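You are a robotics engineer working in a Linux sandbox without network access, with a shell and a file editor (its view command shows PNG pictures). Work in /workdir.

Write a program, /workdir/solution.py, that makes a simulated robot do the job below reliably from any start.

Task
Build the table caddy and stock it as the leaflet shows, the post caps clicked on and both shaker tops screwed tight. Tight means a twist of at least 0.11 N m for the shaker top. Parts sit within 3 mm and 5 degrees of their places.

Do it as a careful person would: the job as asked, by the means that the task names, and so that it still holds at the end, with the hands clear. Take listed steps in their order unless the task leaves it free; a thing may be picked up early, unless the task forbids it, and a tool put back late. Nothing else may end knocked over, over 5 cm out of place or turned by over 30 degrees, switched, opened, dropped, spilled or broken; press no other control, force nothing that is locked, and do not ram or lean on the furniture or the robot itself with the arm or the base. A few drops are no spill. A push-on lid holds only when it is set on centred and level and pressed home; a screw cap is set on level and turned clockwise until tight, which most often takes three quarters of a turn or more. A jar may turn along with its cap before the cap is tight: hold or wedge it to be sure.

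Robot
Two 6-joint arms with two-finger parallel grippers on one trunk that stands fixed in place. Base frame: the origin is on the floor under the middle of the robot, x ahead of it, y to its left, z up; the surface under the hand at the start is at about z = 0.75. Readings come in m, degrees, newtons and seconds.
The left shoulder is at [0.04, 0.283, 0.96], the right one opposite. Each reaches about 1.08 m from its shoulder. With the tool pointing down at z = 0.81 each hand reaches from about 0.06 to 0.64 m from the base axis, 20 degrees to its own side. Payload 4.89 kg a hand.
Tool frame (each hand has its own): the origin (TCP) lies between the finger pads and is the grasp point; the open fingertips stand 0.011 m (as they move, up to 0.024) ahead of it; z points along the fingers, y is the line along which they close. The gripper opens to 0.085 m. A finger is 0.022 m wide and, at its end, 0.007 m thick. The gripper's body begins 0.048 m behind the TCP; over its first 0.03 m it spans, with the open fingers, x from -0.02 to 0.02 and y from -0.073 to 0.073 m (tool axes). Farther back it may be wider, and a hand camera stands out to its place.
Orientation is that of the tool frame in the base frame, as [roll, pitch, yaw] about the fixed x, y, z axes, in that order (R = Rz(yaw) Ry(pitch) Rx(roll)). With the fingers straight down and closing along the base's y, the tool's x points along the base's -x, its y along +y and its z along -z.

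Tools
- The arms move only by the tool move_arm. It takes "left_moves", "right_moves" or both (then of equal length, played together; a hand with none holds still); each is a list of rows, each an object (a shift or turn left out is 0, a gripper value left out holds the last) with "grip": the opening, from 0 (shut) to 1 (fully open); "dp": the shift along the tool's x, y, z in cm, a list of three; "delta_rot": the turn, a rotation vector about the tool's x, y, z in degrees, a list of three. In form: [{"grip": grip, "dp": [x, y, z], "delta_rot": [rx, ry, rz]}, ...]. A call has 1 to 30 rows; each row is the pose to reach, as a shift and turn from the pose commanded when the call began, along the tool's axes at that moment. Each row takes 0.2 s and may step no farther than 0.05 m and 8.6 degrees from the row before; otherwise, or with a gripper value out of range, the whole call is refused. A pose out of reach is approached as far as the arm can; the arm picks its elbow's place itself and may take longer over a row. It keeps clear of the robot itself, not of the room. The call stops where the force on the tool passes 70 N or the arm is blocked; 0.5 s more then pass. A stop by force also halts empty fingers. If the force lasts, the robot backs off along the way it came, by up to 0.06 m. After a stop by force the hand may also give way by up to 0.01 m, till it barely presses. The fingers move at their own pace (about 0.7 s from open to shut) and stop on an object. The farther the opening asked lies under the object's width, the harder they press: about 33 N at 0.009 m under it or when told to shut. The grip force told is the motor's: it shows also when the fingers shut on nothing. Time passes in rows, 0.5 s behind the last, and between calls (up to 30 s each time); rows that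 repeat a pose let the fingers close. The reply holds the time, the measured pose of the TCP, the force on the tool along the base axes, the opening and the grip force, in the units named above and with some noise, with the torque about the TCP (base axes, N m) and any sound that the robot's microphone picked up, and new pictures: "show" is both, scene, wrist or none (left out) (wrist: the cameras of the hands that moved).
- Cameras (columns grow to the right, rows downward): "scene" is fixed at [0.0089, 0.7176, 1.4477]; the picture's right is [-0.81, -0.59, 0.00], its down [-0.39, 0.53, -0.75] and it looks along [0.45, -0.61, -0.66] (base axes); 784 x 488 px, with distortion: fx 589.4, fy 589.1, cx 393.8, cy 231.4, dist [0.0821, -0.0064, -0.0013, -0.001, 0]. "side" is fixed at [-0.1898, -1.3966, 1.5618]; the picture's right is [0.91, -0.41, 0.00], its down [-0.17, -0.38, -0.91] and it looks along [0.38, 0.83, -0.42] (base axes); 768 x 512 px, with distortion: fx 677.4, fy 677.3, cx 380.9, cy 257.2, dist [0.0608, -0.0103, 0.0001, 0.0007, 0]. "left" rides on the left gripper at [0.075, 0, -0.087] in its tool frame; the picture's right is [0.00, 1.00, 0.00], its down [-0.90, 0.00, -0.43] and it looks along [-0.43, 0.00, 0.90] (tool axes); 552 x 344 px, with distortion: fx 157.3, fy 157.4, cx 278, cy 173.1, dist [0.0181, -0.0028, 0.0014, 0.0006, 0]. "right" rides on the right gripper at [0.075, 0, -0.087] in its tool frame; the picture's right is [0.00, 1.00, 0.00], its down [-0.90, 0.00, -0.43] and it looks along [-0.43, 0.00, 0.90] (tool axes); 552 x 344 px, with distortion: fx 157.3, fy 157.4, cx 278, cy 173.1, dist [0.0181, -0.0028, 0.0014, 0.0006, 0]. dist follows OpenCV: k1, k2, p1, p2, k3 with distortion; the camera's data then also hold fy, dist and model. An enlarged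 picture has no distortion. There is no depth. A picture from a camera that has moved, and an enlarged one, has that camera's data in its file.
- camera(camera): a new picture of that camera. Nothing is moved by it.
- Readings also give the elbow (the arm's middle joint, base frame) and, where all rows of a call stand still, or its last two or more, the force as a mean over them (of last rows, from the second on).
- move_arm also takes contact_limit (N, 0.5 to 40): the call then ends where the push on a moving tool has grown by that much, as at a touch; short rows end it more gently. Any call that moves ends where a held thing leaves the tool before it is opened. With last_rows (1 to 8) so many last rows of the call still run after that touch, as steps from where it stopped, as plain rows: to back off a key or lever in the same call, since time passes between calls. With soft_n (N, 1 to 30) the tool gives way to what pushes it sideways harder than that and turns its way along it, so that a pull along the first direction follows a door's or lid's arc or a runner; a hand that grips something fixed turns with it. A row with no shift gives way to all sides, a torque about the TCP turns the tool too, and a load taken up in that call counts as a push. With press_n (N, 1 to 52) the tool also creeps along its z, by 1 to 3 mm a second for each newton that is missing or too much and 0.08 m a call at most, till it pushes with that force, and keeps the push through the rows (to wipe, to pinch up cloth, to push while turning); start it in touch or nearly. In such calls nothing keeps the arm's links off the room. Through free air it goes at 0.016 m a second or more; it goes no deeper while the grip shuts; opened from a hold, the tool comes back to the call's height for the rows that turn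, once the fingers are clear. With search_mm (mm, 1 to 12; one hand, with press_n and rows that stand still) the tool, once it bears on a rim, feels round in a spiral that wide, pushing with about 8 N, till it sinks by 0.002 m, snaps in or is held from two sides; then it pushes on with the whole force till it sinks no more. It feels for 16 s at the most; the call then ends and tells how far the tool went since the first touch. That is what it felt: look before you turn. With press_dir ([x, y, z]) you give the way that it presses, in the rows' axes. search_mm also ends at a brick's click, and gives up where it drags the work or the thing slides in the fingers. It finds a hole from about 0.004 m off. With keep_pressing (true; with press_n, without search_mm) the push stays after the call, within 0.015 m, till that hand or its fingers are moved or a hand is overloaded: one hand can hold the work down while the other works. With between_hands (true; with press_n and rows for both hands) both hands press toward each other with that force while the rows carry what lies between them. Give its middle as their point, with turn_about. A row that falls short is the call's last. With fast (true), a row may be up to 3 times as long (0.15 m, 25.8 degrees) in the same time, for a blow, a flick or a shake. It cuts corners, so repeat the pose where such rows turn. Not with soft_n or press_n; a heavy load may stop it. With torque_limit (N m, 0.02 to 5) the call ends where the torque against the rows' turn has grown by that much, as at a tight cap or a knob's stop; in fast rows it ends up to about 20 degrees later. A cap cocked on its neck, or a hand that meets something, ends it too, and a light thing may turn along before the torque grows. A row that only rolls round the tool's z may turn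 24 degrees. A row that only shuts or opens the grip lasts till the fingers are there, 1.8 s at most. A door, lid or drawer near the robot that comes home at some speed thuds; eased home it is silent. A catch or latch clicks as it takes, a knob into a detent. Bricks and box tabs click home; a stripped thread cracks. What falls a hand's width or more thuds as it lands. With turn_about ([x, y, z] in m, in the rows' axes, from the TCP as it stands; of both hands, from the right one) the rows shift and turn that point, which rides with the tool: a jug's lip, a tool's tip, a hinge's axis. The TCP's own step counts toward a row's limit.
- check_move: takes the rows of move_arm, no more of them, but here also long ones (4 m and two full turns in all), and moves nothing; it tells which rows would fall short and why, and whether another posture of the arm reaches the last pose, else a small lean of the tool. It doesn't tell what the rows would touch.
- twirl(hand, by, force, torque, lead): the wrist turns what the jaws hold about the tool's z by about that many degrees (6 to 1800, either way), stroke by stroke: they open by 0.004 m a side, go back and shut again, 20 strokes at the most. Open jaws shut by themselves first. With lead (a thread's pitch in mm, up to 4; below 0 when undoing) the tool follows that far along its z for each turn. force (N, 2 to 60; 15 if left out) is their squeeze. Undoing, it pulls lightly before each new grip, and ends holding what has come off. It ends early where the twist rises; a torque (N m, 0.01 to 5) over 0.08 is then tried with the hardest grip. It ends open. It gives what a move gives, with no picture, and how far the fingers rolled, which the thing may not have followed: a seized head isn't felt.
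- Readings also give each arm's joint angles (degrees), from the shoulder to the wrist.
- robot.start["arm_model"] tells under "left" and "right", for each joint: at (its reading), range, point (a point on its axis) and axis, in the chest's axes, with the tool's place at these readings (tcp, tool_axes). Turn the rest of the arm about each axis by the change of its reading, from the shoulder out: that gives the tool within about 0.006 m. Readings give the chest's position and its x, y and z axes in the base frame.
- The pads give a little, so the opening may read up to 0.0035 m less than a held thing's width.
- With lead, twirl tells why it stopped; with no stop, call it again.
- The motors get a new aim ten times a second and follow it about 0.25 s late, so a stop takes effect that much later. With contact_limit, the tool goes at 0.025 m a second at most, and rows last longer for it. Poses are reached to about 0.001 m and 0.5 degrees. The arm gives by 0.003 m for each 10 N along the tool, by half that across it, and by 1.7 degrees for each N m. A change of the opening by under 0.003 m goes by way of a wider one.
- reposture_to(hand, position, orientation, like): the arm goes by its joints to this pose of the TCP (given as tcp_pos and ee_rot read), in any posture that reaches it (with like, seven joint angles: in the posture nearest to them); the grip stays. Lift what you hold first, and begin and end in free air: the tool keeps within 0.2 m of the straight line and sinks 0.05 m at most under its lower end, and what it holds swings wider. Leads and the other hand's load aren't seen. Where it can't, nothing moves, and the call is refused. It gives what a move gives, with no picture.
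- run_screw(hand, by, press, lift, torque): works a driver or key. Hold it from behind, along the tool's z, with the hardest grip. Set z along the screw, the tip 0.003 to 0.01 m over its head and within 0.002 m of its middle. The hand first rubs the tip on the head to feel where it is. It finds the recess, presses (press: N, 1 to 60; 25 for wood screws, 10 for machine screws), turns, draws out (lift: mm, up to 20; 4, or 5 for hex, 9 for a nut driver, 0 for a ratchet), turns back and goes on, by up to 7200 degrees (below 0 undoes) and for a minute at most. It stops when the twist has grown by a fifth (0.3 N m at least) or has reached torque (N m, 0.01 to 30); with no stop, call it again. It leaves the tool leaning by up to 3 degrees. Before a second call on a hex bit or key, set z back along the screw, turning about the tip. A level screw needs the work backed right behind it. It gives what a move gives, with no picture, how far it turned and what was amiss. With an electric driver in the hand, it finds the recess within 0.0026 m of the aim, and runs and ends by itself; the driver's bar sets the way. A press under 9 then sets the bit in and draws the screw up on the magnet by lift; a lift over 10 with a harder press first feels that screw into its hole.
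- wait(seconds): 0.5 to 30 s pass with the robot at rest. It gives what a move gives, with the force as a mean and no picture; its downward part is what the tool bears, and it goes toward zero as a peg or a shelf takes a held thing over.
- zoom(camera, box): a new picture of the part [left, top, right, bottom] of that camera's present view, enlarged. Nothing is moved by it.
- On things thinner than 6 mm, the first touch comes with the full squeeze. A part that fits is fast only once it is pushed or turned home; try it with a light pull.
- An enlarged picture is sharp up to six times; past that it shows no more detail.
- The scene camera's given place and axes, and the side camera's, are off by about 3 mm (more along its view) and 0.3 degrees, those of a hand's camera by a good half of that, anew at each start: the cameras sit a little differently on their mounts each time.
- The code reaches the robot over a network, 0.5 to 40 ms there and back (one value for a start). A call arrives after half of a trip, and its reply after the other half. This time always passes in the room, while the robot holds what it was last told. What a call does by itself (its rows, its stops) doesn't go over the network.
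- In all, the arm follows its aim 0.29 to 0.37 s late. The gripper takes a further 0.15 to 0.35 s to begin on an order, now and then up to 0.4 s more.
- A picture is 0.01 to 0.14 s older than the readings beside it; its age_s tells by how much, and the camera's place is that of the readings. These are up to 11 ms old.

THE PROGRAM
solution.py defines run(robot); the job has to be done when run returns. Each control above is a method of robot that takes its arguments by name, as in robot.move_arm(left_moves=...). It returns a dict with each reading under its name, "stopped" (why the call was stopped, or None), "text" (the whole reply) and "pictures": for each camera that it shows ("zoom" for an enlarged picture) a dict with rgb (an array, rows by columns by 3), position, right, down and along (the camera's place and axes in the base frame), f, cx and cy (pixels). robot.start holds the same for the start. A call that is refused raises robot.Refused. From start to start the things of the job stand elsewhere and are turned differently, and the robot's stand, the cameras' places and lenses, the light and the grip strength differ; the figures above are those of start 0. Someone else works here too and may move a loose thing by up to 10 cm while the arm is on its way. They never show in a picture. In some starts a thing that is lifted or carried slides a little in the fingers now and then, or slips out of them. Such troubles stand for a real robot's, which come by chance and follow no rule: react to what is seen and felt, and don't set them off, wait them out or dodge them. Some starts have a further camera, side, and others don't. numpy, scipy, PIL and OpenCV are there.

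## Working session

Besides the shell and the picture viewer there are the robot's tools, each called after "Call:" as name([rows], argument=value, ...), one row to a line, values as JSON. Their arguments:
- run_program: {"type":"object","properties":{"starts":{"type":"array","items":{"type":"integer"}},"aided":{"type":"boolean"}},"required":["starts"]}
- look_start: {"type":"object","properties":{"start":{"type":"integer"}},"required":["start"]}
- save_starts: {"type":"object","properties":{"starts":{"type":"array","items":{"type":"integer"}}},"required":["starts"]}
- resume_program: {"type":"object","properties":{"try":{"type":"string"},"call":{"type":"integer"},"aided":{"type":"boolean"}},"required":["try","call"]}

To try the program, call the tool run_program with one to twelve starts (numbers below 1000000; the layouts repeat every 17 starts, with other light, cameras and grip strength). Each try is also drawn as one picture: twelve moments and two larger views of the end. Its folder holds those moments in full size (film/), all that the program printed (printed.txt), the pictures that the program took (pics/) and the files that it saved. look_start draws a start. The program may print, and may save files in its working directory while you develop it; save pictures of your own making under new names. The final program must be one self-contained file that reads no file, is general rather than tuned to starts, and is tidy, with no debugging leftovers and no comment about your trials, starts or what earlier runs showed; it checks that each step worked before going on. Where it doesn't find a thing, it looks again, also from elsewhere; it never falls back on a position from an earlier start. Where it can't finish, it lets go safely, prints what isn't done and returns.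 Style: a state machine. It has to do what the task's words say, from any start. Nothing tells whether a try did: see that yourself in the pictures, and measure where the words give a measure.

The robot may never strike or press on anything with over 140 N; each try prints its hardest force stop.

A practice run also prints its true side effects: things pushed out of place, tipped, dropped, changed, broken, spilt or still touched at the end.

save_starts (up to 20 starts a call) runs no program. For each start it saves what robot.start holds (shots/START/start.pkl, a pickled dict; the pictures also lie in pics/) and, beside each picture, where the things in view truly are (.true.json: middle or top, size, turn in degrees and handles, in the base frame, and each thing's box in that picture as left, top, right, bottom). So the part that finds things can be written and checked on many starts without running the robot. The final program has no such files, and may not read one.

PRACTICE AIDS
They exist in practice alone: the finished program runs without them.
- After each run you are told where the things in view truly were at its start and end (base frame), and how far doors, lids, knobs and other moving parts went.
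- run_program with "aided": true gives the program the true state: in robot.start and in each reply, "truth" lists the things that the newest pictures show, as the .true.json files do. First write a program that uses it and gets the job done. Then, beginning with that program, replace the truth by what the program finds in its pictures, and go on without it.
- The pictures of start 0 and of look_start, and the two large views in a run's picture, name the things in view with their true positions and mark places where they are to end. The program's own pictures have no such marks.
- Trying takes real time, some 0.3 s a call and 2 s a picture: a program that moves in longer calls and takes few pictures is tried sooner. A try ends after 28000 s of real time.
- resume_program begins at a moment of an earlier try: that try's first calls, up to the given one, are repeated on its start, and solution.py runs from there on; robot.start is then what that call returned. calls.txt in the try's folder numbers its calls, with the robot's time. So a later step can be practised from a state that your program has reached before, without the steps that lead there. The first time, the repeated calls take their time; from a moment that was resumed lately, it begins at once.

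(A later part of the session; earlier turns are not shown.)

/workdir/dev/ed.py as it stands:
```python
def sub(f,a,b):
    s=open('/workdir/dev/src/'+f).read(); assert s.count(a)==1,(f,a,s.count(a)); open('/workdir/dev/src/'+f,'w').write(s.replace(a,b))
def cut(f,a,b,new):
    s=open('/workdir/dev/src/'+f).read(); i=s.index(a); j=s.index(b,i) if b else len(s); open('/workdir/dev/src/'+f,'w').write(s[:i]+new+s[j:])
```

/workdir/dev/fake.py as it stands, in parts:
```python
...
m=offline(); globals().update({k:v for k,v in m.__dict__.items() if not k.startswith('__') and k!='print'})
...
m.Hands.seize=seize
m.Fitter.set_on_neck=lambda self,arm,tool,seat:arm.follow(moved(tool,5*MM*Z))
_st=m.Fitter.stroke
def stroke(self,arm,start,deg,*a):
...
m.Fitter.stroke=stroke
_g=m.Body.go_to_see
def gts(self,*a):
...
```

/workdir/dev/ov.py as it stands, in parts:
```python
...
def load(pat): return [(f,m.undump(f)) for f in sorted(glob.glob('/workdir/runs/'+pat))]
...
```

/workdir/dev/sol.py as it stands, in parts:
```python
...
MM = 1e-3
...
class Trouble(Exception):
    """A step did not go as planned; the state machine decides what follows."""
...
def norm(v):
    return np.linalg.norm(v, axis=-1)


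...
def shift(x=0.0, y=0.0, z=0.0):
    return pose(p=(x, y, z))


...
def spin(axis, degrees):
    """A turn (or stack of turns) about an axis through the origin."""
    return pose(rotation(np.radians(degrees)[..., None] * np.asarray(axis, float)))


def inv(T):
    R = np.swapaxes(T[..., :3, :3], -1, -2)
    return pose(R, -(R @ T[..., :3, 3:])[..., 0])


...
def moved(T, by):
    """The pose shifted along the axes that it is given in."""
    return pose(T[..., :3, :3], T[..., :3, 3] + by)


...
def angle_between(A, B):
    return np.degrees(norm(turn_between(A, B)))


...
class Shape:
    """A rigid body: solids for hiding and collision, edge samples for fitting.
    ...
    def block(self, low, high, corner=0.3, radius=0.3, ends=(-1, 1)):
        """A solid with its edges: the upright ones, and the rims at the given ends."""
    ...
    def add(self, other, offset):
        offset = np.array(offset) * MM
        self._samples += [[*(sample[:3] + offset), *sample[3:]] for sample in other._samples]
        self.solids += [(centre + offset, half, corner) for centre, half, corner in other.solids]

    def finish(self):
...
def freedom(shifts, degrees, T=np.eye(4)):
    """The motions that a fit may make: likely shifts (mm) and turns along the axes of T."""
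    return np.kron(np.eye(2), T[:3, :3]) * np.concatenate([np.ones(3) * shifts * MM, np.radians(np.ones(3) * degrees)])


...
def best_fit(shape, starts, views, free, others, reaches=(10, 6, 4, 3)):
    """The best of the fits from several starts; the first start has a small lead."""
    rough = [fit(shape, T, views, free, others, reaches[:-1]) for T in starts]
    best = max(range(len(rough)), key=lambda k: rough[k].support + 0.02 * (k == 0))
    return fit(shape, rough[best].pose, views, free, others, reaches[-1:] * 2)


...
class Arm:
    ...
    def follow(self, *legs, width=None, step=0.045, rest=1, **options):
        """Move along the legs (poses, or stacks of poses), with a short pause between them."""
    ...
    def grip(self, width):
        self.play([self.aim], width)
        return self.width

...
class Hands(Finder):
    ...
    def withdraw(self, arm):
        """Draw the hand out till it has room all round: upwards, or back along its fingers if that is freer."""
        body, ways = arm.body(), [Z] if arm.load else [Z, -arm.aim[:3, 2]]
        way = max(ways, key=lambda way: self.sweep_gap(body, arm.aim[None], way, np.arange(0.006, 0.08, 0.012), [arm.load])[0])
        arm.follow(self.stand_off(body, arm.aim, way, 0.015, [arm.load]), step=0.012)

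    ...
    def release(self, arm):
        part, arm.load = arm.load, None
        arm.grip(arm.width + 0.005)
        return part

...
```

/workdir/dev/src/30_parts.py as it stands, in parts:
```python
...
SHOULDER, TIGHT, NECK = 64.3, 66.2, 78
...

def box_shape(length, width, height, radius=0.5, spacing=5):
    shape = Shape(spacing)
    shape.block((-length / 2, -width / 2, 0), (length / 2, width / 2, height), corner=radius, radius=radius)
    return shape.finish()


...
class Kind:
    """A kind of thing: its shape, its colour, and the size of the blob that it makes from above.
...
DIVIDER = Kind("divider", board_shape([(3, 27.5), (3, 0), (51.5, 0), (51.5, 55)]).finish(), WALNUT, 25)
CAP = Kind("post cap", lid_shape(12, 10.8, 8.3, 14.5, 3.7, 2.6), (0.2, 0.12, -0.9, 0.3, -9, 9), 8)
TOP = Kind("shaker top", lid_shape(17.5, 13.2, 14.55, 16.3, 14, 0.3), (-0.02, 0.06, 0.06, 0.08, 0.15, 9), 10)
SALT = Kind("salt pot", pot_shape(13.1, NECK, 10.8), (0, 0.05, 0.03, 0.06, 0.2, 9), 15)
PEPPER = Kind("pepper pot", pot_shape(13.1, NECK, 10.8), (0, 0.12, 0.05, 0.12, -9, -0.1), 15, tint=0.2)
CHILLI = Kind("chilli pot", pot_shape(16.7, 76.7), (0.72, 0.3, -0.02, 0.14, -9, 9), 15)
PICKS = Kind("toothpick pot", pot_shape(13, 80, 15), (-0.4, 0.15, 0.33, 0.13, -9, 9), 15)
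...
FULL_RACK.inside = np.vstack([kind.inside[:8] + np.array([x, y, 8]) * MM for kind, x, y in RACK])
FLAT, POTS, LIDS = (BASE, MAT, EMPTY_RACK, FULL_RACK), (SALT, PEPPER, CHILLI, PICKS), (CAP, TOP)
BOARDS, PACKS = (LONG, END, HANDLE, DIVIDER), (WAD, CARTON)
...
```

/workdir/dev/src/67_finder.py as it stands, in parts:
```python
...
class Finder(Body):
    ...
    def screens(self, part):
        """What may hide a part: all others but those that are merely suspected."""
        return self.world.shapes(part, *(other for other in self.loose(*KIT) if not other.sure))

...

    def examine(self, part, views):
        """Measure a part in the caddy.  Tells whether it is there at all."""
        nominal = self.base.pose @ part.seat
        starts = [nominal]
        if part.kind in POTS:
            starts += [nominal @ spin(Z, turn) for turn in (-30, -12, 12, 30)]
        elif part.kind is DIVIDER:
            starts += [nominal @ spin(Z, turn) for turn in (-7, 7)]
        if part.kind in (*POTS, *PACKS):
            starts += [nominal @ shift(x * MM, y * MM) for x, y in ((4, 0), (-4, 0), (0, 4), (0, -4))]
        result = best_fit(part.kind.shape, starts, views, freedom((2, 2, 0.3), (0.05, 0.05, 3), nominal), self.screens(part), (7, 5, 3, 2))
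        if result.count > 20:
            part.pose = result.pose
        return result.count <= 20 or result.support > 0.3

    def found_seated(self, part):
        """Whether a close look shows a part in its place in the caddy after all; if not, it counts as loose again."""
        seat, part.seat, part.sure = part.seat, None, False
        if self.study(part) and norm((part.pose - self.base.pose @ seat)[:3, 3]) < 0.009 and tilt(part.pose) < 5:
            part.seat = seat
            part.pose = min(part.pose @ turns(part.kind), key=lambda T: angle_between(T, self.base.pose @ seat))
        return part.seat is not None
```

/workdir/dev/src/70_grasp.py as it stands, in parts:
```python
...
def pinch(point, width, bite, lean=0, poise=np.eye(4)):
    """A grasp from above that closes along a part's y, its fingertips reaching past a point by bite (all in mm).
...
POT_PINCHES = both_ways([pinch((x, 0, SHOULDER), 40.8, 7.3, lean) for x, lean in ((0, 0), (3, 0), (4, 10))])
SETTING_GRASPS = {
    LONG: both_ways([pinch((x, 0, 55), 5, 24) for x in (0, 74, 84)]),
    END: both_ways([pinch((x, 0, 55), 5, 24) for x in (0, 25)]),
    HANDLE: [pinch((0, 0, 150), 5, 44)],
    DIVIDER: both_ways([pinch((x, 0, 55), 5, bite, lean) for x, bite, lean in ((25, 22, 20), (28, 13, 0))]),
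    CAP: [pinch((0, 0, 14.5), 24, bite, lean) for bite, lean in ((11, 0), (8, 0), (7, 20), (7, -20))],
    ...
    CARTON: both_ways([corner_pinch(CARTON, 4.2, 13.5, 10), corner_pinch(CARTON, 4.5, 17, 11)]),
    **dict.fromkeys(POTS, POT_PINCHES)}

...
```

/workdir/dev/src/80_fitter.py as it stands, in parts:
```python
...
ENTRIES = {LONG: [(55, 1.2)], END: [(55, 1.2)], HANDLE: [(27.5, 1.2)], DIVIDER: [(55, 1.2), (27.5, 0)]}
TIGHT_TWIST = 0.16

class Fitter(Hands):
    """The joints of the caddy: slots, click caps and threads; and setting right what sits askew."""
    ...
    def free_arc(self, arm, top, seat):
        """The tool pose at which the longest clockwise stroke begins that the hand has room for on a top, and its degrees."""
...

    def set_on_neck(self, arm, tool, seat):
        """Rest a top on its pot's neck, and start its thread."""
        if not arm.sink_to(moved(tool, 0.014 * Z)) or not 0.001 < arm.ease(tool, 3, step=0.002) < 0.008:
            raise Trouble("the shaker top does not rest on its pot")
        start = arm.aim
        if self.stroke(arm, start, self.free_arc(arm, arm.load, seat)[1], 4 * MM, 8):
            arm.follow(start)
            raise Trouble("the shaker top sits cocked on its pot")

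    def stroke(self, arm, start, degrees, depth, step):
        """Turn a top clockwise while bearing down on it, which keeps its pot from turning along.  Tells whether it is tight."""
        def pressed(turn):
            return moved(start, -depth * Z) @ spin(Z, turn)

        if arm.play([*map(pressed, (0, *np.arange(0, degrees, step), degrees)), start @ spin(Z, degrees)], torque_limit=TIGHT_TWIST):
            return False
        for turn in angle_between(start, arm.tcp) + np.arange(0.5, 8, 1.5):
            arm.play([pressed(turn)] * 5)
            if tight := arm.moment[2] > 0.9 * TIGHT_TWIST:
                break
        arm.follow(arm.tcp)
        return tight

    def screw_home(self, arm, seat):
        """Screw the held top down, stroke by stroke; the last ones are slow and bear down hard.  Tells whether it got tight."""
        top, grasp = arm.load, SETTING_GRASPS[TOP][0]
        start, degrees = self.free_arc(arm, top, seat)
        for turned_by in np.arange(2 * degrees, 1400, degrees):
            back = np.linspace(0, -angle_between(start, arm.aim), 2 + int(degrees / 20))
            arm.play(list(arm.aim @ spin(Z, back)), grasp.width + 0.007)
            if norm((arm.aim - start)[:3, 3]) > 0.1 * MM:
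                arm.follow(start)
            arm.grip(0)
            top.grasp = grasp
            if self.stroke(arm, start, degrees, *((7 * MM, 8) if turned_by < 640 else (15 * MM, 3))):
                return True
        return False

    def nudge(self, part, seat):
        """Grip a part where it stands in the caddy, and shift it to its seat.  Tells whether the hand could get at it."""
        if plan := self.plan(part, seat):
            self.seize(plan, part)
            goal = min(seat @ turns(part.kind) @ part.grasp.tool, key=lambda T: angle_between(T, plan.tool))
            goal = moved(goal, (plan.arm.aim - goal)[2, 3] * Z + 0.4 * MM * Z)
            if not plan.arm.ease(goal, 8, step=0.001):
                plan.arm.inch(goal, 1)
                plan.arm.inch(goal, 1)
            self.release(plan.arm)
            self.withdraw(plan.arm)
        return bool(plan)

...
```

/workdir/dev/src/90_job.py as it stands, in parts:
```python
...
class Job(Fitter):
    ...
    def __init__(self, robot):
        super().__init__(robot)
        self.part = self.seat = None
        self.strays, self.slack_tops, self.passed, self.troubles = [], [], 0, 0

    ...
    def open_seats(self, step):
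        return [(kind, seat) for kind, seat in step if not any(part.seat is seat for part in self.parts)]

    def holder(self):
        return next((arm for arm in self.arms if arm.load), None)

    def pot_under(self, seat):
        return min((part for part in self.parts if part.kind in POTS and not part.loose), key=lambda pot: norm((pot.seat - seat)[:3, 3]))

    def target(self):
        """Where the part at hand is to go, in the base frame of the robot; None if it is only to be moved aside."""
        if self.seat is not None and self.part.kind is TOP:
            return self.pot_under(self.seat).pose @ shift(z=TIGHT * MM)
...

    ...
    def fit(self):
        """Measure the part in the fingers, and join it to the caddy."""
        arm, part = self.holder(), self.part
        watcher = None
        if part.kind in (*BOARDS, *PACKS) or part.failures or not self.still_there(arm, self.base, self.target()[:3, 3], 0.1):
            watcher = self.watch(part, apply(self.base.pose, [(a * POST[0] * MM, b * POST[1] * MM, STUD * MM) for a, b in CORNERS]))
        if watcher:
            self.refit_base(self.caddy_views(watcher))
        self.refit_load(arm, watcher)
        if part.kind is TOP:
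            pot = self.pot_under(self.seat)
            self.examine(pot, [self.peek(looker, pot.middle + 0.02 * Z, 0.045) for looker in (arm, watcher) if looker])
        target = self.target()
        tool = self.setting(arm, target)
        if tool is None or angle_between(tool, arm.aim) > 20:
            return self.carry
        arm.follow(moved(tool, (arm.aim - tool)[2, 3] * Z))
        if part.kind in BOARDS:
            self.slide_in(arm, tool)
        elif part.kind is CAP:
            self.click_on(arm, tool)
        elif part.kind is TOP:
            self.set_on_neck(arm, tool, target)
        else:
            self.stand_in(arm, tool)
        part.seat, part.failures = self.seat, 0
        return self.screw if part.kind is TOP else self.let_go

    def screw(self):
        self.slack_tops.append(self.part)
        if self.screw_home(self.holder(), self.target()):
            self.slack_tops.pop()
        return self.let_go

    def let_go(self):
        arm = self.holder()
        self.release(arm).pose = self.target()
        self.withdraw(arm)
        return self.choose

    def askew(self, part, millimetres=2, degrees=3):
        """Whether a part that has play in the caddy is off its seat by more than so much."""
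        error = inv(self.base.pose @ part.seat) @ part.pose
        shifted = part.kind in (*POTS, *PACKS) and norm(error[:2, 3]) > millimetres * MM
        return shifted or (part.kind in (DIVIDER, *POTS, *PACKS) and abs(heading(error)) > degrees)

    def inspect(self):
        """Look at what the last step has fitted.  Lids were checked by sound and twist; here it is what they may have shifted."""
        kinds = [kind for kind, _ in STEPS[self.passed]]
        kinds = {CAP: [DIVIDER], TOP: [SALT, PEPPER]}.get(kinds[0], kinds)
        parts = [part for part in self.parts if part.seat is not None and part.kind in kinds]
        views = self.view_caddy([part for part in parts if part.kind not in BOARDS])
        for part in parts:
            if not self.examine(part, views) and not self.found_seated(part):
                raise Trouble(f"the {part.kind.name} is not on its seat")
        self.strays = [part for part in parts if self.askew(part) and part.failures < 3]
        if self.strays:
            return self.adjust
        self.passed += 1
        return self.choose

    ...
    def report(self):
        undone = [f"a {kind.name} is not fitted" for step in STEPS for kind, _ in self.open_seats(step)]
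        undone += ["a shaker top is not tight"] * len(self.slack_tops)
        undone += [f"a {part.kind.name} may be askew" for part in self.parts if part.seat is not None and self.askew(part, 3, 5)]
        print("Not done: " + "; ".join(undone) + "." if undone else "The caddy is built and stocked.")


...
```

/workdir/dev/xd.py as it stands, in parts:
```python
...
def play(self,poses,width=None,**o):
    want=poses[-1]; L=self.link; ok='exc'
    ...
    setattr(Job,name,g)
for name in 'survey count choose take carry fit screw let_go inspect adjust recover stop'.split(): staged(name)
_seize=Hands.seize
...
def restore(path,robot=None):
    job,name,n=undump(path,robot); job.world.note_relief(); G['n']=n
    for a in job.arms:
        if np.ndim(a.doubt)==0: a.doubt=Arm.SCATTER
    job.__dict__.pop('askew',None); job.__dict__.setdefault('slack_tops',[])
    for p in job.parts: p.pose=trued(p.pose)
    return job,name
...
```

View /workdir/tmp/a.png

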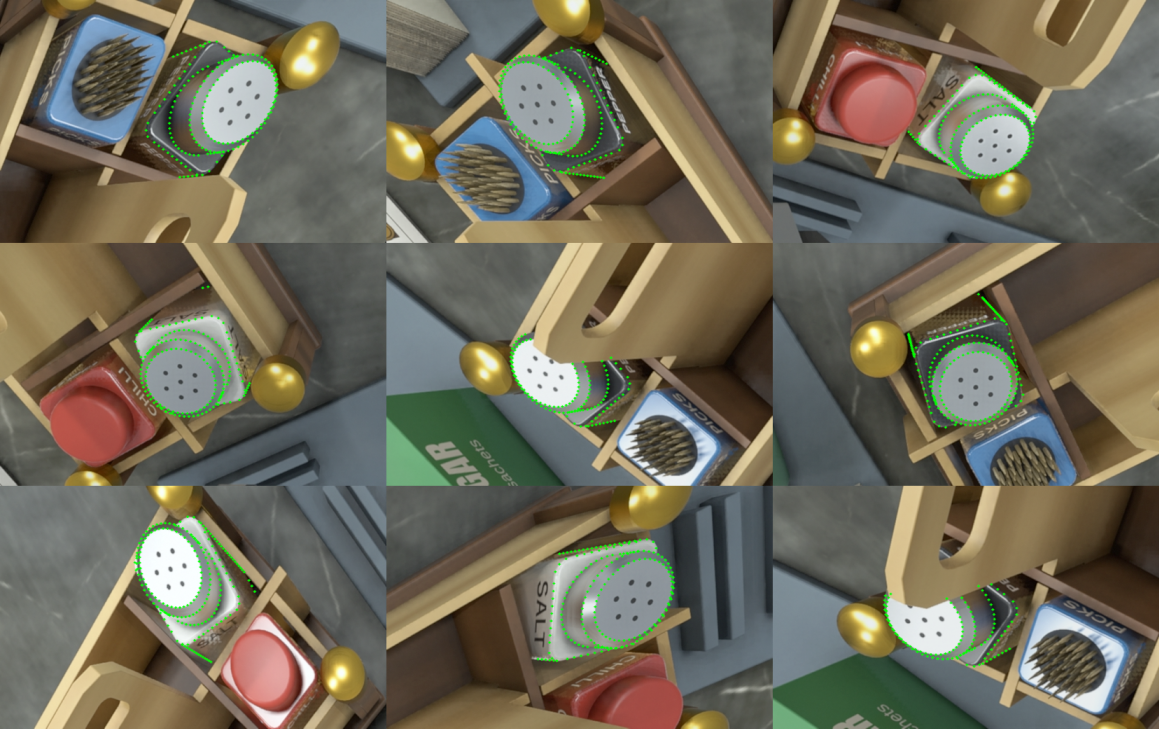

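```bash
cd /workdir; python3 - <<'E'
import sys; sys.path.insert(0,'dev')
from ed import *
cut('80_fitter.py','        start = arm.aim\n        if self.stroke','    def nudge','''        start = arm.aim
        if self.stroke(arm, 40, -4 * MM * Z, 8):
            arm.follow(start)
            raise Trouble("the shaker top sits cocked on its pot")

    def stroke(self, arm, degrees, push, step):
        """Turn a top clockwise while aiming off by a push.  Tells whether its twist rose to that of a tight one."""
        rows = moved(arm.aim, push) @ spin(Z, np.r_[0, np.arange(0, degrees, step), degrees])
        return not arm.play([*rows, arm.aim @ spin(Z, degrees)], torque_limit=TIGHT_TWIST)

    def strokes(self, arm, seat, total, push, step):
        """Turn a top by so many degrees in all, with a fresh grip for each stroke.  Tells whether it got tight."""
        grasp = SETTING_GRASPS[TOP][0]
        start, degrees = self.free_arc(arm, arm.load, seat)
        count = math.ceil(total / max(degrees, 20))
        for _ in range(count):
            back = np.linspace(0, -angle_between(start, arm.aim), 2 + int(degrees / 20))
            arm.play(list(arm.aim @ spin(Z, back)), grasp.width + 0.007)
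            if norm((arm.aim - start)[:3, 3]) > 0.1 * MM:
                arm.follow(start)
            arm.grip(0)
            arm.load.grasp = grasp
            if self.stroke(arm, total / count, push, step):
                return True
        return False

    def screw_home(self, arm, seat, home):
        """Screw the held top down; for the last turn its pot is wedged flat against the handle.  Tells whether it got tight."""
        x, y, z = (inv(self.base.pose) @ seat)[:3, 3]
        wedged = self.base.pose @ shift(*np.sign((x, y)) * WEDGED, z)
        self.strokes(arm, seat, 480, -6 * MM * Z, 8)
        arm.follow(moved(arm.aim, (wedged - seat)[:3, 3] * (1, 1, 0)))
        tight = self.strokes(arm, wedged, 720, -3 * MM * np.sign(y) * wedged[:3, 1] - 9 * MM * Z, 3)
        arm.follow(moved(arm.tcp, (home - arm.tcp)[:3, 3] * (1, 1, 0)) @ spin(Z, -3), step=0.002)
        return tight

''')
sub('80_fitter.py','def set_on_neck(self, arm, tool, seat):','def set_on_neck(self, arm, tool):')
sub('80_fitter.py','TIGHT_TWIST = 0.16','TIGHT_TWIST, WEDGED = 0.2, np.array([85.5, 23]) * MM')
sub('90_job.py','self.set_on_neck(arm, tool, target)','self.set_on_neck(arm, tool)')
cut('90_job.py','    def screw(self)','    def askew','''    def screw(self):
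        """Screw a top tight.  From then on, the pot and its top are one part."""
        arm, pot = self.holder(), self.pot_under(self.seat)
        self.slack_tops += 1
        self.slack_tops -= self.screw_home(arm, self.target(), self.base.pose @ self.seat)
        self.release(arm)
        self.withdraw(arm)
        pot.kind, pot.pose, pot.failures = SHAKER, self.base.pose @ pot.seat, 0
        self.parts.remove(self.part)
        self.capped.append(self.seat)
        return self.choose

''')
sub('90_job.py','''        return self.screw if part.kind is TOP else self.let_go
''','''        if part.kind is TOP:
            return self.screw
        self.release(arm).pose = target
        self.withdraw(arm)
        return self.choose
''')
sub('90_job.py','self.strays, self.slack_tops, self.passed, self.troubles = [], [], 0, 0','self.strays, self.capped = [], []\n        self.passed = self.troubles = self.slack_tops = 0')
sub('90_job.py','* len(self.slack_tops)','* self.slack_tops')
sub('90_job.py','''        return [(kind, seat) for kind, seat in step if not any(part.seat is seat for part in self.parts)]''','''        filled = [part.seat for part in self.parts] + self.capped
        return [(kind, seat) for kind, seat in step if not any(seat is other for other in filled)]''')
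sub('90_job.py','TOP: [SALT, PEPPER]}','TOP: [SHAKER]}')
sub('90_job.py','if not self.examine(part, views) and not self.found_seated(part):','if not (self.examine(part, views) or part.kind is SHAKER or self.found_seated(part)):')
sub('30_parts.py','def box_shape(','''def shaker_shape():
    """A pot with its top screwed on."""
    shape = Shape(3)
    shape.block((-20.4, -20.4, 0), (20.4, 20.4, SHOULDER), corner=5.8, radius=0.7)
    shape.add(TOP.shape, (0, 0, TIGHT))
    return shape.finish()


def box_shape(''')
sub('30_parts.py','CHILLI = Kind(','SHAKER = Kind("shaker", shaker_shape(), SALT.colour, 15)\nCHILLI = Kind(')
sub('30_parts.py','(SALT, PEPPER, CHILLI, PICKS), (CAP, TOP)','(SALT, PEPPER, CHILLI, PICKS, SHAKER), (CAP, TOP)')
sub('70_grasp.py','    **dict.fromkeys(POTS, POT_PINCHES)}','''    **dict.fromkeys(POTS, POT_PINCHES),
    SHAKER: [grasp._replace(tool=spin(Z, turn) @ grasp.tool) for grasp in [pinch((0, 0, TIGHT + 16.3), 35, 10)] for turn in range(0, 90, 15)]}''')
cut('67_finder.py','    def examine','    def found_seated','''    def examine(self, part, views):
        """Measure a part in the caddy.  Tells whether it is there at all."""
        nominal = self.base.pose @ part.seat
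        starts, reaches = [nominal], (7, 5, 3, 2)
        if part.kind in POTS:
            starts, reaches = nominal @ spin(Z, np.array([0, -7, 7, -14, 14, -21, 21, -28, 28])), (15, 9, 5, 3, 2)
        elif part.kind in PACKS:
            starts, reaches = [nominal @ shift(x * MM, y * MM) for x, y in ((0, 0), (4, 0), (-4, 0), (0, 4), (0, -4))], (9, 5, 3, 2)
        elif part.kind is DIVIDER:
            starts = nominal @ spin(Z, np.array([0, -7, 7]))
        result = best_fit(part.kind.shape, starts, views, freedom((2, 2, 0.3), (0.05, 0.05, 3), nominal), self.screens(part), reaches)
        if result.count > 20:
            part.pose = result.pose
        return result.count <= 20 or result.support > 0.3

''')
s=open('dev/xd.py').read()
s=s.replace("job.__dict__.setdefault('slack_tops',[])","job.__dict__.setdefault('slack_tops',0); job.__dict__.setdefault('capped',[])").replace("screw let_go","screw")
open('dev/xd.py','w').write(s)
s=open('dev/fake.py').read()
s=s.replace("lambda self,arm,tool,seat:arm","lambda self,arm,tool:arm")
i=s.index('_st=m.Fitter.stroke'); j=s.index('_g=m.Body')
s=s[:i]+'''_st=m.Fitter.strokes
def strokes(self,arm,seat,total,*a):
    d=self.free_arc(arm,arm.load,seat)[1]; S.append('arc%.0f'%d); _st(self,arm,seat,max(d,1),*a); return True
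m.Fitter.strokes=strokes
'''+s[j:]
open('dev/fake.py','w').write(s)
E
python3 dev/build.py xd; dev/lg.sh 039 860 945 150 | awk '/^ >|^==|^!!|contact|press/' | cut -c1-150 | head -60; grep -h "!!\|Trouble" tmp/fake/{4,11,13,10,5,14,16}.txt | sort | uniq -c | sort -rn | cut -c1-100| sed 's/ [0-9]* Trouble//' | uniq | head -5
```

```text
2094 lines
== 860 fit 1431s real 342 cpu 14 sugar carton
 > 863 refit_base BASE sup 0.49 n 360 d=(-0.4 -0.4 0.0) r=(-0.0 -0.0 0.1) (480.1 127.2 749.3) yaw -89.9 tilt 0.1 
 > 865 refit_load CARTON sup 0.50 n 132 d=(0.7 2.0 -0.6) r=(1.4 0.0 -0.4) (452.4 129.0 944.5) yaw 89.6 tilt 4.4 
 868 1448.2 r 39 contact=4 True [452.2 192.1 862.8] err [0. -0.2 -0.5] [0.1 0.1 -0. ] F=[0.4 0. -0.3] M=[0.05 -0.01 -0.03] w=38.4 
 872 1452.3 r 2 contact=3 True [452. 192.9 854.4] err [-0.2 0.6 -0.1] [-0.2 -0.1 -0.1] F=[0.1 0.2 -1.8] M=[0.07 0.04 0.04] w=38.4 
== 872 let_go 1452s real 362 cpu 17 sugar carton
== 874 choose 1457s real 365 cpu 17 sugar carton
== 874 take 1457s real 365 cpu 17 napkin wad
 > seize napkin wad right cost 4.6 open 52 tool (525.6 -34.8 861.7) yaw -90.3 tilt 169.4 grasp (60.1 0.0 104.3) yaw 180.0 tilt 169.5
 > 876 still_there WAD sup 0.61 n 23 d=(1.2 0.1 -0.1) r=(0.0 -0.0 0.4) (525.4 -96.2 757.3) yaw -89.9 tilt 0.1 
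 877 1464.7 r 18 contact=4 True [526.1 -33. 861.9] err [0.5 1.8 0.2] [-0. -0. 0.1] F=[-0.2 0.1 -0.9] M=[0.02 0.01 -0.01] w=52.8 
== 880 carry 1470s real 372 cpu 18 napkin wad
== 881 fit 1473s real 375 cpu 18 napkin wad
 > 884 refit_base BASE sup 0.45 n 354 d=(1.7 -0.6 -0.0) r=(-0.0 -0.0 0.1) (479.5 125.5 749.3) yaw -89.8 tilt 0.1 
 > 886 refit_load WAD sup 0.70 n 144 d=(-0.5 0.2 0.5) r=(0.3 0.2 -0.2) (507.4 129.6 945.2) yaw 90.0 tilt 2.6 
 889 1486.7 r 43 contact=4 True [506.5 192.6 878.5] err [0.1 0.3 0.4] [0.3 0. -0.2] F=[0.2 -0.7 0. ] M=[0.02 -0.02 -0.01] w=37.9 
 893 1491.0 r 2 contact=3 False [506.6 191.9 870.8] err [0.2 -0.4 1.5] [-0.4 0.1 -0.3] F=[-1.2 -0.8 0.3] M=[0.03 0.01 -0.01] w=37.9 STOP2 touch
== 893 let_go 1491s real 391 cpu 19 napkin wad
== 895 choose 1495s real 394 cpu 19 napkin wad
== 895 inspect 1495s real 394 cpu 19 
 > 906 refit_base BASE sup 0.44 n 515 d=(-1.5 1.3 0.1) r=(0.0 0.0 -0.3) (480.7 127.0 749.4) yaw -90.1 tilt 0.1 
 > 906 examine CARTON sup 0.73 n 169 d=(-4.5 -0.2 0.6) r=(-0.0 -0.0 -0.9) (453.3 131.5 768.0) yaw -91.0 tilt 0.0 
 > 906 examine WAD sup 0.56 n 243 d=(-0.1 -0.9 0.0) r=(-0.1 -0.1 1.6) (507.1 127.1 767.5) yaw -88.5 tilt 0.1 
== 906 adjust 1505s real 402 cpu 20 
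 908 1511.7 l 15 contact=3 False [452. 130.9 854.8] err [0.2 -0.6 2.8] [-0.1 0.1 -0. ] F=[-0.6 -0.1 2.2] M=[0.07 -0.02 -0.03] w=59.8 STOP15 touch
 909 1513.6 l 6 press_n=7 True [452. 130.8 854.5] err [0. -0.1 -0.3] [0.1 -0.1 -0. ] F=[-0.9 0.8 5.5] M=[0.06 0. 0.01] w=60.3 
 910 1515.9 l 8 press_n=7 True [452.3 126.6 854.1] err [0.1 0.9 -0.4] [0.3 -0. 0. ] F=[-2. 3. 7.9] M=[0.05 0.05 -0.1 ] w=60.8 
== 912 inspect 1520s real 414 cpu 21 
 > 922 refit_base BASE sup 0.46 n 641 d=(0.0 0.2 -0.1) r=(-0.0 0.0 0.0) (480.9 127.0 749.3) yaw -90.0 tilt 0.1 
 > 922 examine CARTON sup 0.83 n 190 d=(-2.5 0.3 0.5) r=(-0.0 0.1 -0.4) (454.0 129.5 767.8) yaw -90.5 tilt 0.1 
 > 922 examine WAD sup 0.58 n 239 d=(0.2 -0.7 1.2) r=(-0.1 -0.0 0.6) (507.5 126.8 768.5) yaw -89.5 tilt 0.0 
== 922 adjust 1526s real 419 cpu 21 
 924 1532.6 l 14 contact=3 False [451.8 128.5 854.7] err [-0.5 -0.8 2.8] [-0. -0.1 -0.1] F=[-1.4 1.9 2.9] M=[-0.05 0.02 -0.03] w=60.0 STOP14 touch
 925 1534.5 l 6 press_n=7 True [451.8 128.3 854.3] err [0. -0.2 -0.4] [0. 0. 0.] F=[-0.8 0.2 7.1] M=[-0.04 0.06 -0.01] w=60.6 
 926 1536.4 l 6 press_n=7 True [452.1 126.3 854.3] err [0.7 1.1 0. ] [0.2 -0. -0. ] F=[0.1 2.3 5.7] M=[0.07 0.07 0. ] w=60.8 
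== 928 inspect 1541s real 430 cpu 22 
 > 938 refit_base BASE sup 0.44 n 656 d=(-0.0 0.0 -0.1) r=(0.0 0.0 -0.1) (481.0 127.1 749.2) yaw -90.1 tilt 0.1 
 > 938 examine CARTON sup 0.78 n 185 d=(-1.5 0.5 0.4) r=(-0.0 0.1 0.0) (454.2 128.6 767.6) yaw -90.1 tilt 0.2 
 > 938 examine WAD sup 0.58 n 241 d=(-0.0 -0.8 1.1) r=(-0.1 0.0 0.6) (507.4 127.0 768.3) yaw -89.6 tilt 0.1 
== 938 choose 1546s real 436 cpu 22 
== 938 stop 1546s real 436 cpu 22 
!! 941 Not done: a salt pot may be askew; a pepper pot may be askew.
    : the right arm found no way.
     : the hand cannot get at the post cap.
      2 !! sound 279 heard: snap
      2 !! sound 264 heard: snap
      2 !! sound 258 heard: snap
```

Call:
resume_program(try="034_start0", call=668, aided=true)

```text
start 0: the program crashed; ended at 1101 s after 11 calls; force stops 0; side effects: tc top0 is still touched; picture: runs/040_start0/film.png
truly, at the start (base frame, m): caddy base middle [0.48, 0.125, 0.791], turned -90.0 degrees; handle board middle [0.438, 0.48, 0.833], turned -5.0 degrees; long board middle [0.435, 0.44, 0.785], turned -5.0 degrees; end board middle [0.36, 0.359, 0.785], turned -5.0 degrees; cross divider middle [0.357, 0.316, 0.785], turned -5.0 degrees; long board middle [0.431, 0.397, 0.785], turned -5.0 degrees; end board middle [0.496, 0.349, 0.785], turned -5.0 degrees; cross divider middle [0.492, 0.306, 0.785], turned -5.0 degrees; salt pot middle [0.353, 0.069, 0.789], turned 111.0 degrees; pepper pot middle [0.343, 0.198, 0.789], turned 100.0 degrees; chilli pot middle [0.312, -0.217, 0.797], turned -173.0 degrees; toothpick pot middle [0.319, -0.377, 0.79], turned 61.0 degrees; sugar sachet carton middle [0.428, -0.081, 0.792], turned -16.0 degrees; cream napkin wad middle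 [0.525, -0.095, 0.81], turned -90.0 degrees; post cap middle [0.582, -0.079, 0.757], turned 101.0 degrees; post cap middle [0.427, -0.363, 0.757], turned -73.0 degrees
truly, at the end (base frame, m): caddy base middle [0.481, 0.127, 0.791], turned -90.0 degrees; handle board middle [0.48, 0.127, 0.843], turned -90.0 degrees; long board middle [0.426, 0.127, 0.795], turned -90.0 degrees; end board middle [0.48, 0.013, 0.795], turned 0.0 degrees; cross divider middle [0.48, 0.069, 0.795], turned 0.0 degrees; long board middle [0.536, 0.127, 0.795], turned -90.0 degrees; end board middle [0.481, 0.241, 0.795], turned 0.0 degrees; cross divider middle [0.48, 0.186, 0.795], turned 0.0 degrees; salt pot middle [0.455, 0.212, 0.807], turned -180.0 degrees; pepper pot middle [0.455, 0.042, 0.807], turned 0.0 degrees; chilli pot middle [0.507, 0.212, 0.807], turned 179.0 degrees; toothpick pot middle [0.507, 0.043, 0.808], turned 90.0 degrees; sugar sachet carton middle [0.428, -0.081, 0.792], turned -16.0 degrees; cream napkin wad middle [0.525, -0.095, 0.81], turned -90.0 degrees; post cap middle [0.426, 0.241, 0.831], turned -169.0 degrees; post cap middle [0.535, 0.241, 0.831], turned 91.0 degrees
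resume /workdir/runs/034_start0/ck/0668_choose_1077.6.pkl
Traceback (most recent call last):
  File "solution.py", line 2209, in run
    try: job.run()
         ~~~~~~~^^
  File "solution.py", line 1886, in run
    state = state()
  File "solution.py", line 2186, in g
    return f(self)
  File "solution.py", line 1993, in fit
    self.examine(pot, [self.peek(looker, pot.middle + 0.02 * Z, 0.045) for looker in (arm, watcher) if looker])
    ~~~~~~~~~~~~^^^^^^^^^^^^^^^^^^^^^^^^^^^^^^^^^^^^^^^^^^^^^^^^^^^^^^^^^^^^^^^^^^^^^^^^^^^^^^^^^^^^^^^^^^^^^^^
  File "solution.py", line 1463, in examine
    result = best_fit(part.kind.shape, starts, views, freedom((2, 2, 0.3), (0.05, 0.05, 3), nominal), self.screens(part), reaches)
  File "solution.py", line 2169, in g
    log(' >',G['n'],who,kname(sh),'sup %.2f n %d'%(r.support,r.count),rel(T,r.pose),desc(r.pose),'col %.2f'%colouring(a[0],r.pose,a[2]) if name=='identify' else '')
                                                                      ~~~^^^^^^^^^^
  File "solution.py", line 2102, in rel
    D=inv(A)@B; return 'd=(%.1f %.1f %.1f) r=(%.1f %.1f %.1f)'%(*(D[:3,3]*1e3),*np.degrees(turn_between(np.eye(4),D)))
                       ~~~~~~~~~~~~~~~~~~~~~~~~~~~~~~~~~~~~~~~^~~~~~~~~~~~~~~~~~~~~~~~~~~~~~~~~~~~~~~~~~~~~~~~~~~~~~~~
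TypeError: only length-1 arrays can be converted to Python scalars
```

```bash
cd /workdir; cat dev/xd.py; cat dev/resume.txt; wc -l dev/src/*
```

```text
import pickle, time, glob, io, os, sys, gzip, traceback
np.set_printoptions(precision=2,suppress=True,linewidth=200)
def desc(T): return '(%.1f %.1f %.1f) yaw %.1f tilt %.1f'%(*(T[:3,3]*1000),heading(T),tilt(T))
def upright(x,y,z,yaw): return shift(x,y,z)@spin(Z,yaw)
def rel(A,B):
    D=inv(A)@B; return 'd=(%.1f %.1f %.1f) r=(%.1f %.1f %.1f)'%(*(D[:3,3]*1e3),*np.degrees(turn_between(np.eye(4),D)))
def fm(a): return 'F=%s M=%s w=%.1f'%(a.force,a.moment,a.width*1e3)
def said(L): return ' | '.join(s for s in L.readings['text'].split('\n') if not s.startswith(('left_','right_','clock','chest','left joints','right joints')))[:300]
G={'n':0,'t0':time.time(),'link':None,'quiet':False}
def log(*a):
    if G['quiet']: return print(*a)
    with open('log.txt','a') as f: print(*a,file=f)
_print=print
def print(*a,**k):
    if 'file' not in k and not G['quiet']: log('!!',G['n'],*a); a=(G['n'],)+a
    _print(*a,**k)
_call=Link.call
def call(self,name,**k):
    G['n']+=1; G['link']=self; r=_call(self,name,**k)
    for s in r['text'].splitlines():
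        if s.startswith('heard'): log('!! sound',G['n'],s)
    return r
Link.call=call
STATIC={k:v for k,v in globals().items() if isinstance(v,(Kind,Shape))}
STATIC.update({k+'.shape':v.shape for k,v in list(STATIC.items()) if isinstance(v,Kind)})
STATIC.update({'seat%d_%d'%(i,j):s for i,st in enumerate(STEPS) for j,(k,s) in enumerate(st)})
CLASSES={k:v for k,v in globals().items() if isinstance(v,type) and v.__module__==Kind.__module__}
def dump(path,obj,extra={}):
    ids={id(v):k for k,v in {**STATIC,**CLASSES}.items()}; ids.update(extra)
    class P(pickle.Pickler):
        def persistent_id(self,o):
            if isinstance(o,Shape) and id(o) not in ids: return ('finger',int(round(2e3*(o.solids[-8][0][1]-o.solids[-8][1][1]+.0)*1)) if False else [w for w in FING if FING[w] is o][0])
            return ids.get(id(o))
    os.makedirs(os.path.dirname(path),exist_ok=True)
    with gzip.open(path,'wb',1) as f: P(f).dump(obj)
FING={}
_fs=finger_shape
def finger_shape(w): FING[w]=_fs(w); return FING[w]
def undump(path,robot=None):
    G['dir']=os.path.dirname(os.path.dirname(path))
    class U(pickle.Unpickler):
        def persistent_load(self,k): return finger_shape(k[1]) if isinstance(k,tuple) else {'robot':robot,'none':None,**STATIC,**CLASSES}[k]
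    return U(gzip.open(path,'rb')).load()
_vi=View.__init__
def vi(self,*a,**k): _vi(self,*a,**k); self.n=G['n']-G.get('n0',0)*0
View.__init__=vi
View.__getstate__=lambda self:{k:v for k,v in self.__dict__.items() if k not in('rgb','tone','hues','grain','_maps')}
PICS={}
def picfile(v):
    import json
    if G['dir'] not in PICS:
        fs=glob.glob(G['dir']+'/pics/*zoom.json'); js=[json.load(open(f)) for f in fs]
        PICS[G['dir']]=(fs,np.array([[*np.array(j['position'])*1e3,j['f'],j['cx'],j['cy'],int(os.path.basename(f).split('_')[0])*1e-3] for j,f in zip(js,fs)]))
    fs,K=PICS[G['dir']]; v.file=fs[np.abs(K-[*v.given[:3,3]*1e3,v.focal,*v.centre,v.n*1e-3]).sum(1).argmin()][:-4]+'png'; return v.file
def vs(self,d):
    from PIL import Image
    self.__dict__.update(d); self._maps={}; self.rgb=np.array(Image.open(picfile(self)).convert('RGB'))
    self.tone=cv2.GaussianBlur(np.sqrt(self.rgb.astype(np.float32)+8),(0,0),0.8)
View.__setstate__=vs
_play=Arm.play
def play(self,poses,width=None,**o):
    want=poses[-1]; L=self.link; ok='exc'
    try: ok=_play(self,poses,width,**o); return ok
    finally: log('   ',G['n'],'%.1f'%L.readings['clock'],self.name[0],len(poses),'' if width is None else 'w%.0f'%(width*1e3),' '.join('%s=%.3g'%(k[:7],v) for k,v in o.items()),ok,(self.tcp[:3,3]*1e3).round(1),'err',((self.tcp-want)[:3,3]*1e3).round(1),np.degrees(turn_between(want,self.tcp)).round(1),fm(self),said(L)[:140])
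Arm.play=play
def kname(sh): return [k for k,v in STATIC.items() if v is sh][0][:-6]
def recorded(name):
    f=globals()[name]
    def g(*a,**k):
        r=f(*a,**k); who=sys._getframe(1).f_code.co_name
        if who in('study','still_there','refit_base','refit_load','examine','turn_back','calibrate'):
            sh=a[0].shape if isinstance(a[0],Kind) else a[0]; T=a[1][0] if isinstance(a[1],list) else a[1]; G['k']=G.get('k',0)+1
            log(' >',G['n'],who,kname(sh),'sup %.2f n %d'%(r.support,r.count),rel(T,r.pose),desc(r.pose),'col %.2f'%colouring(a[0],r.pose,a[2]) if name=='identify' else '')
            if not G['quiet']: dump('./rec/%04d_%s_%s_%d.pkl'%(G['n'],who,kname(sh),G['k']),(name,a,k,r))
        return r
    globals()[name]=g
for name in('fit','best_fit','identify'): recorded(name)
_detect=detect
def detect(kind,*a):
    r=_detect(kind,*a); log(' > detect',kind.name,' '.join('%.2f(%.0f %.0f t%.0f)'%(s,*at(T,kind.shape.middle)[:2]*1e3,tilt(T)) for s,T in r[:6]))
    if not G['quiet']: G['k']=G.get('k',0)+1; dump('./rec/%04d_detect_%s_%d.pkl'%(G['n'],kname(kind.shape),G['k']),('detect',(kind,a[0],a[1].astype(np.float16),*a[2:]),{},r))
    return r
def staged(name):
    f=getattr(Job,name)
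    def g(self):
        L=self.link; log('==',G['n'],name,'%.0fs'%L.readings['clock'],'real %.0f cpu %.0f'%(time.time()-G['t0'],time.process_time()),self.part.kind.name if self.part else '')
        if G['n'] and not G['quiet']:
            L.readings.pop('pictures',None); L.readings.pop('truth',None)
            dump('./ck/%04d_%s_%.1f.pkl'%(G['n'],name,L.readings['clock']),(self,name,G['n']),{id(L.robot):'robot',id(self.world.room):'none',id(self.world.clutter):'none'})
        return f(self)
    setattr(Job,name,g)
for name in 'survey count choose take carry fit screw inspect adjust recover stop'.split(): staged(name)
_seize=Hands.seize
def seize(self,plan,part):
    log(' > seize',part.kind.name,plan.arm.name,'cost %.1f open %.0f'%(plan.cost,plan.opening*1e3),'tool',desc(plan.tool),'grasp',desc(plan.grasp.tool)); return _seize(self,plan,part)
Hands.seize=seize
def restore(path,robot=None):
    job,name,n=undump(path,robot); job.world.note_relief(); G['n']=n
    for a in job.arms:
        if np.ndim(a.doubt)==0: a.doubt=Arm.SCATTER
    job.__dict__.pop('askew',None); job.__dict__.setdefault('slack_tops',0); job.__dict__.setdefault('capped',[])
    for p in job.parts: p.pose=trued(p.pose)
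    return job,name
def run(robot):
    if robot.start['clock']>1:
        want=open('/workdir/dev/resume.txt').read().split()
        path=[f for w in want for f in glob.glob('/workdir/runs/%s*/ck/%04d_%s*_%.1f.pkl'%(w.split(':')[0],int(w.split(':')[1]),w.split(':')[2],robot.start['clock']))][0]
        job,name=restore(path,robot); _print('resume',path)
        def first():
            del job.survey; return getattr(job,name)
        job.survey=first
    else: job=Job(robot)
    try: job.run()
    finally:
        b=job.base.pose
        log('END %.0fs real %.0f cpu %.0f'%(job.link.readings['clock'],time.time()-G['t0'],time.process_time()),'base',desc(b))
        for p in job.parts:
            if p.seat is not None: log('  final',p.kind.name,rel(b@p.seat,p.pose))
034:668:choose
   124 dev/src/10_geom.py
   142 dev/src/20_shape.py
   148 dev/src/30_parts.py
   186 dev/src/40_sight.py
   182 dev/src/45_find.py
   230 dev/src/50_arm.py
   132 dev/src/60_world.py
   139 dev/src/65_moves.py
   191 dev/src/67_finder.py
    63 dev/src/70_grasp.py
   175 dev/src/75_hands.py
   154 dev/src/80_fitter.py
   228 dev/src/90_job.py
  2094 total
```

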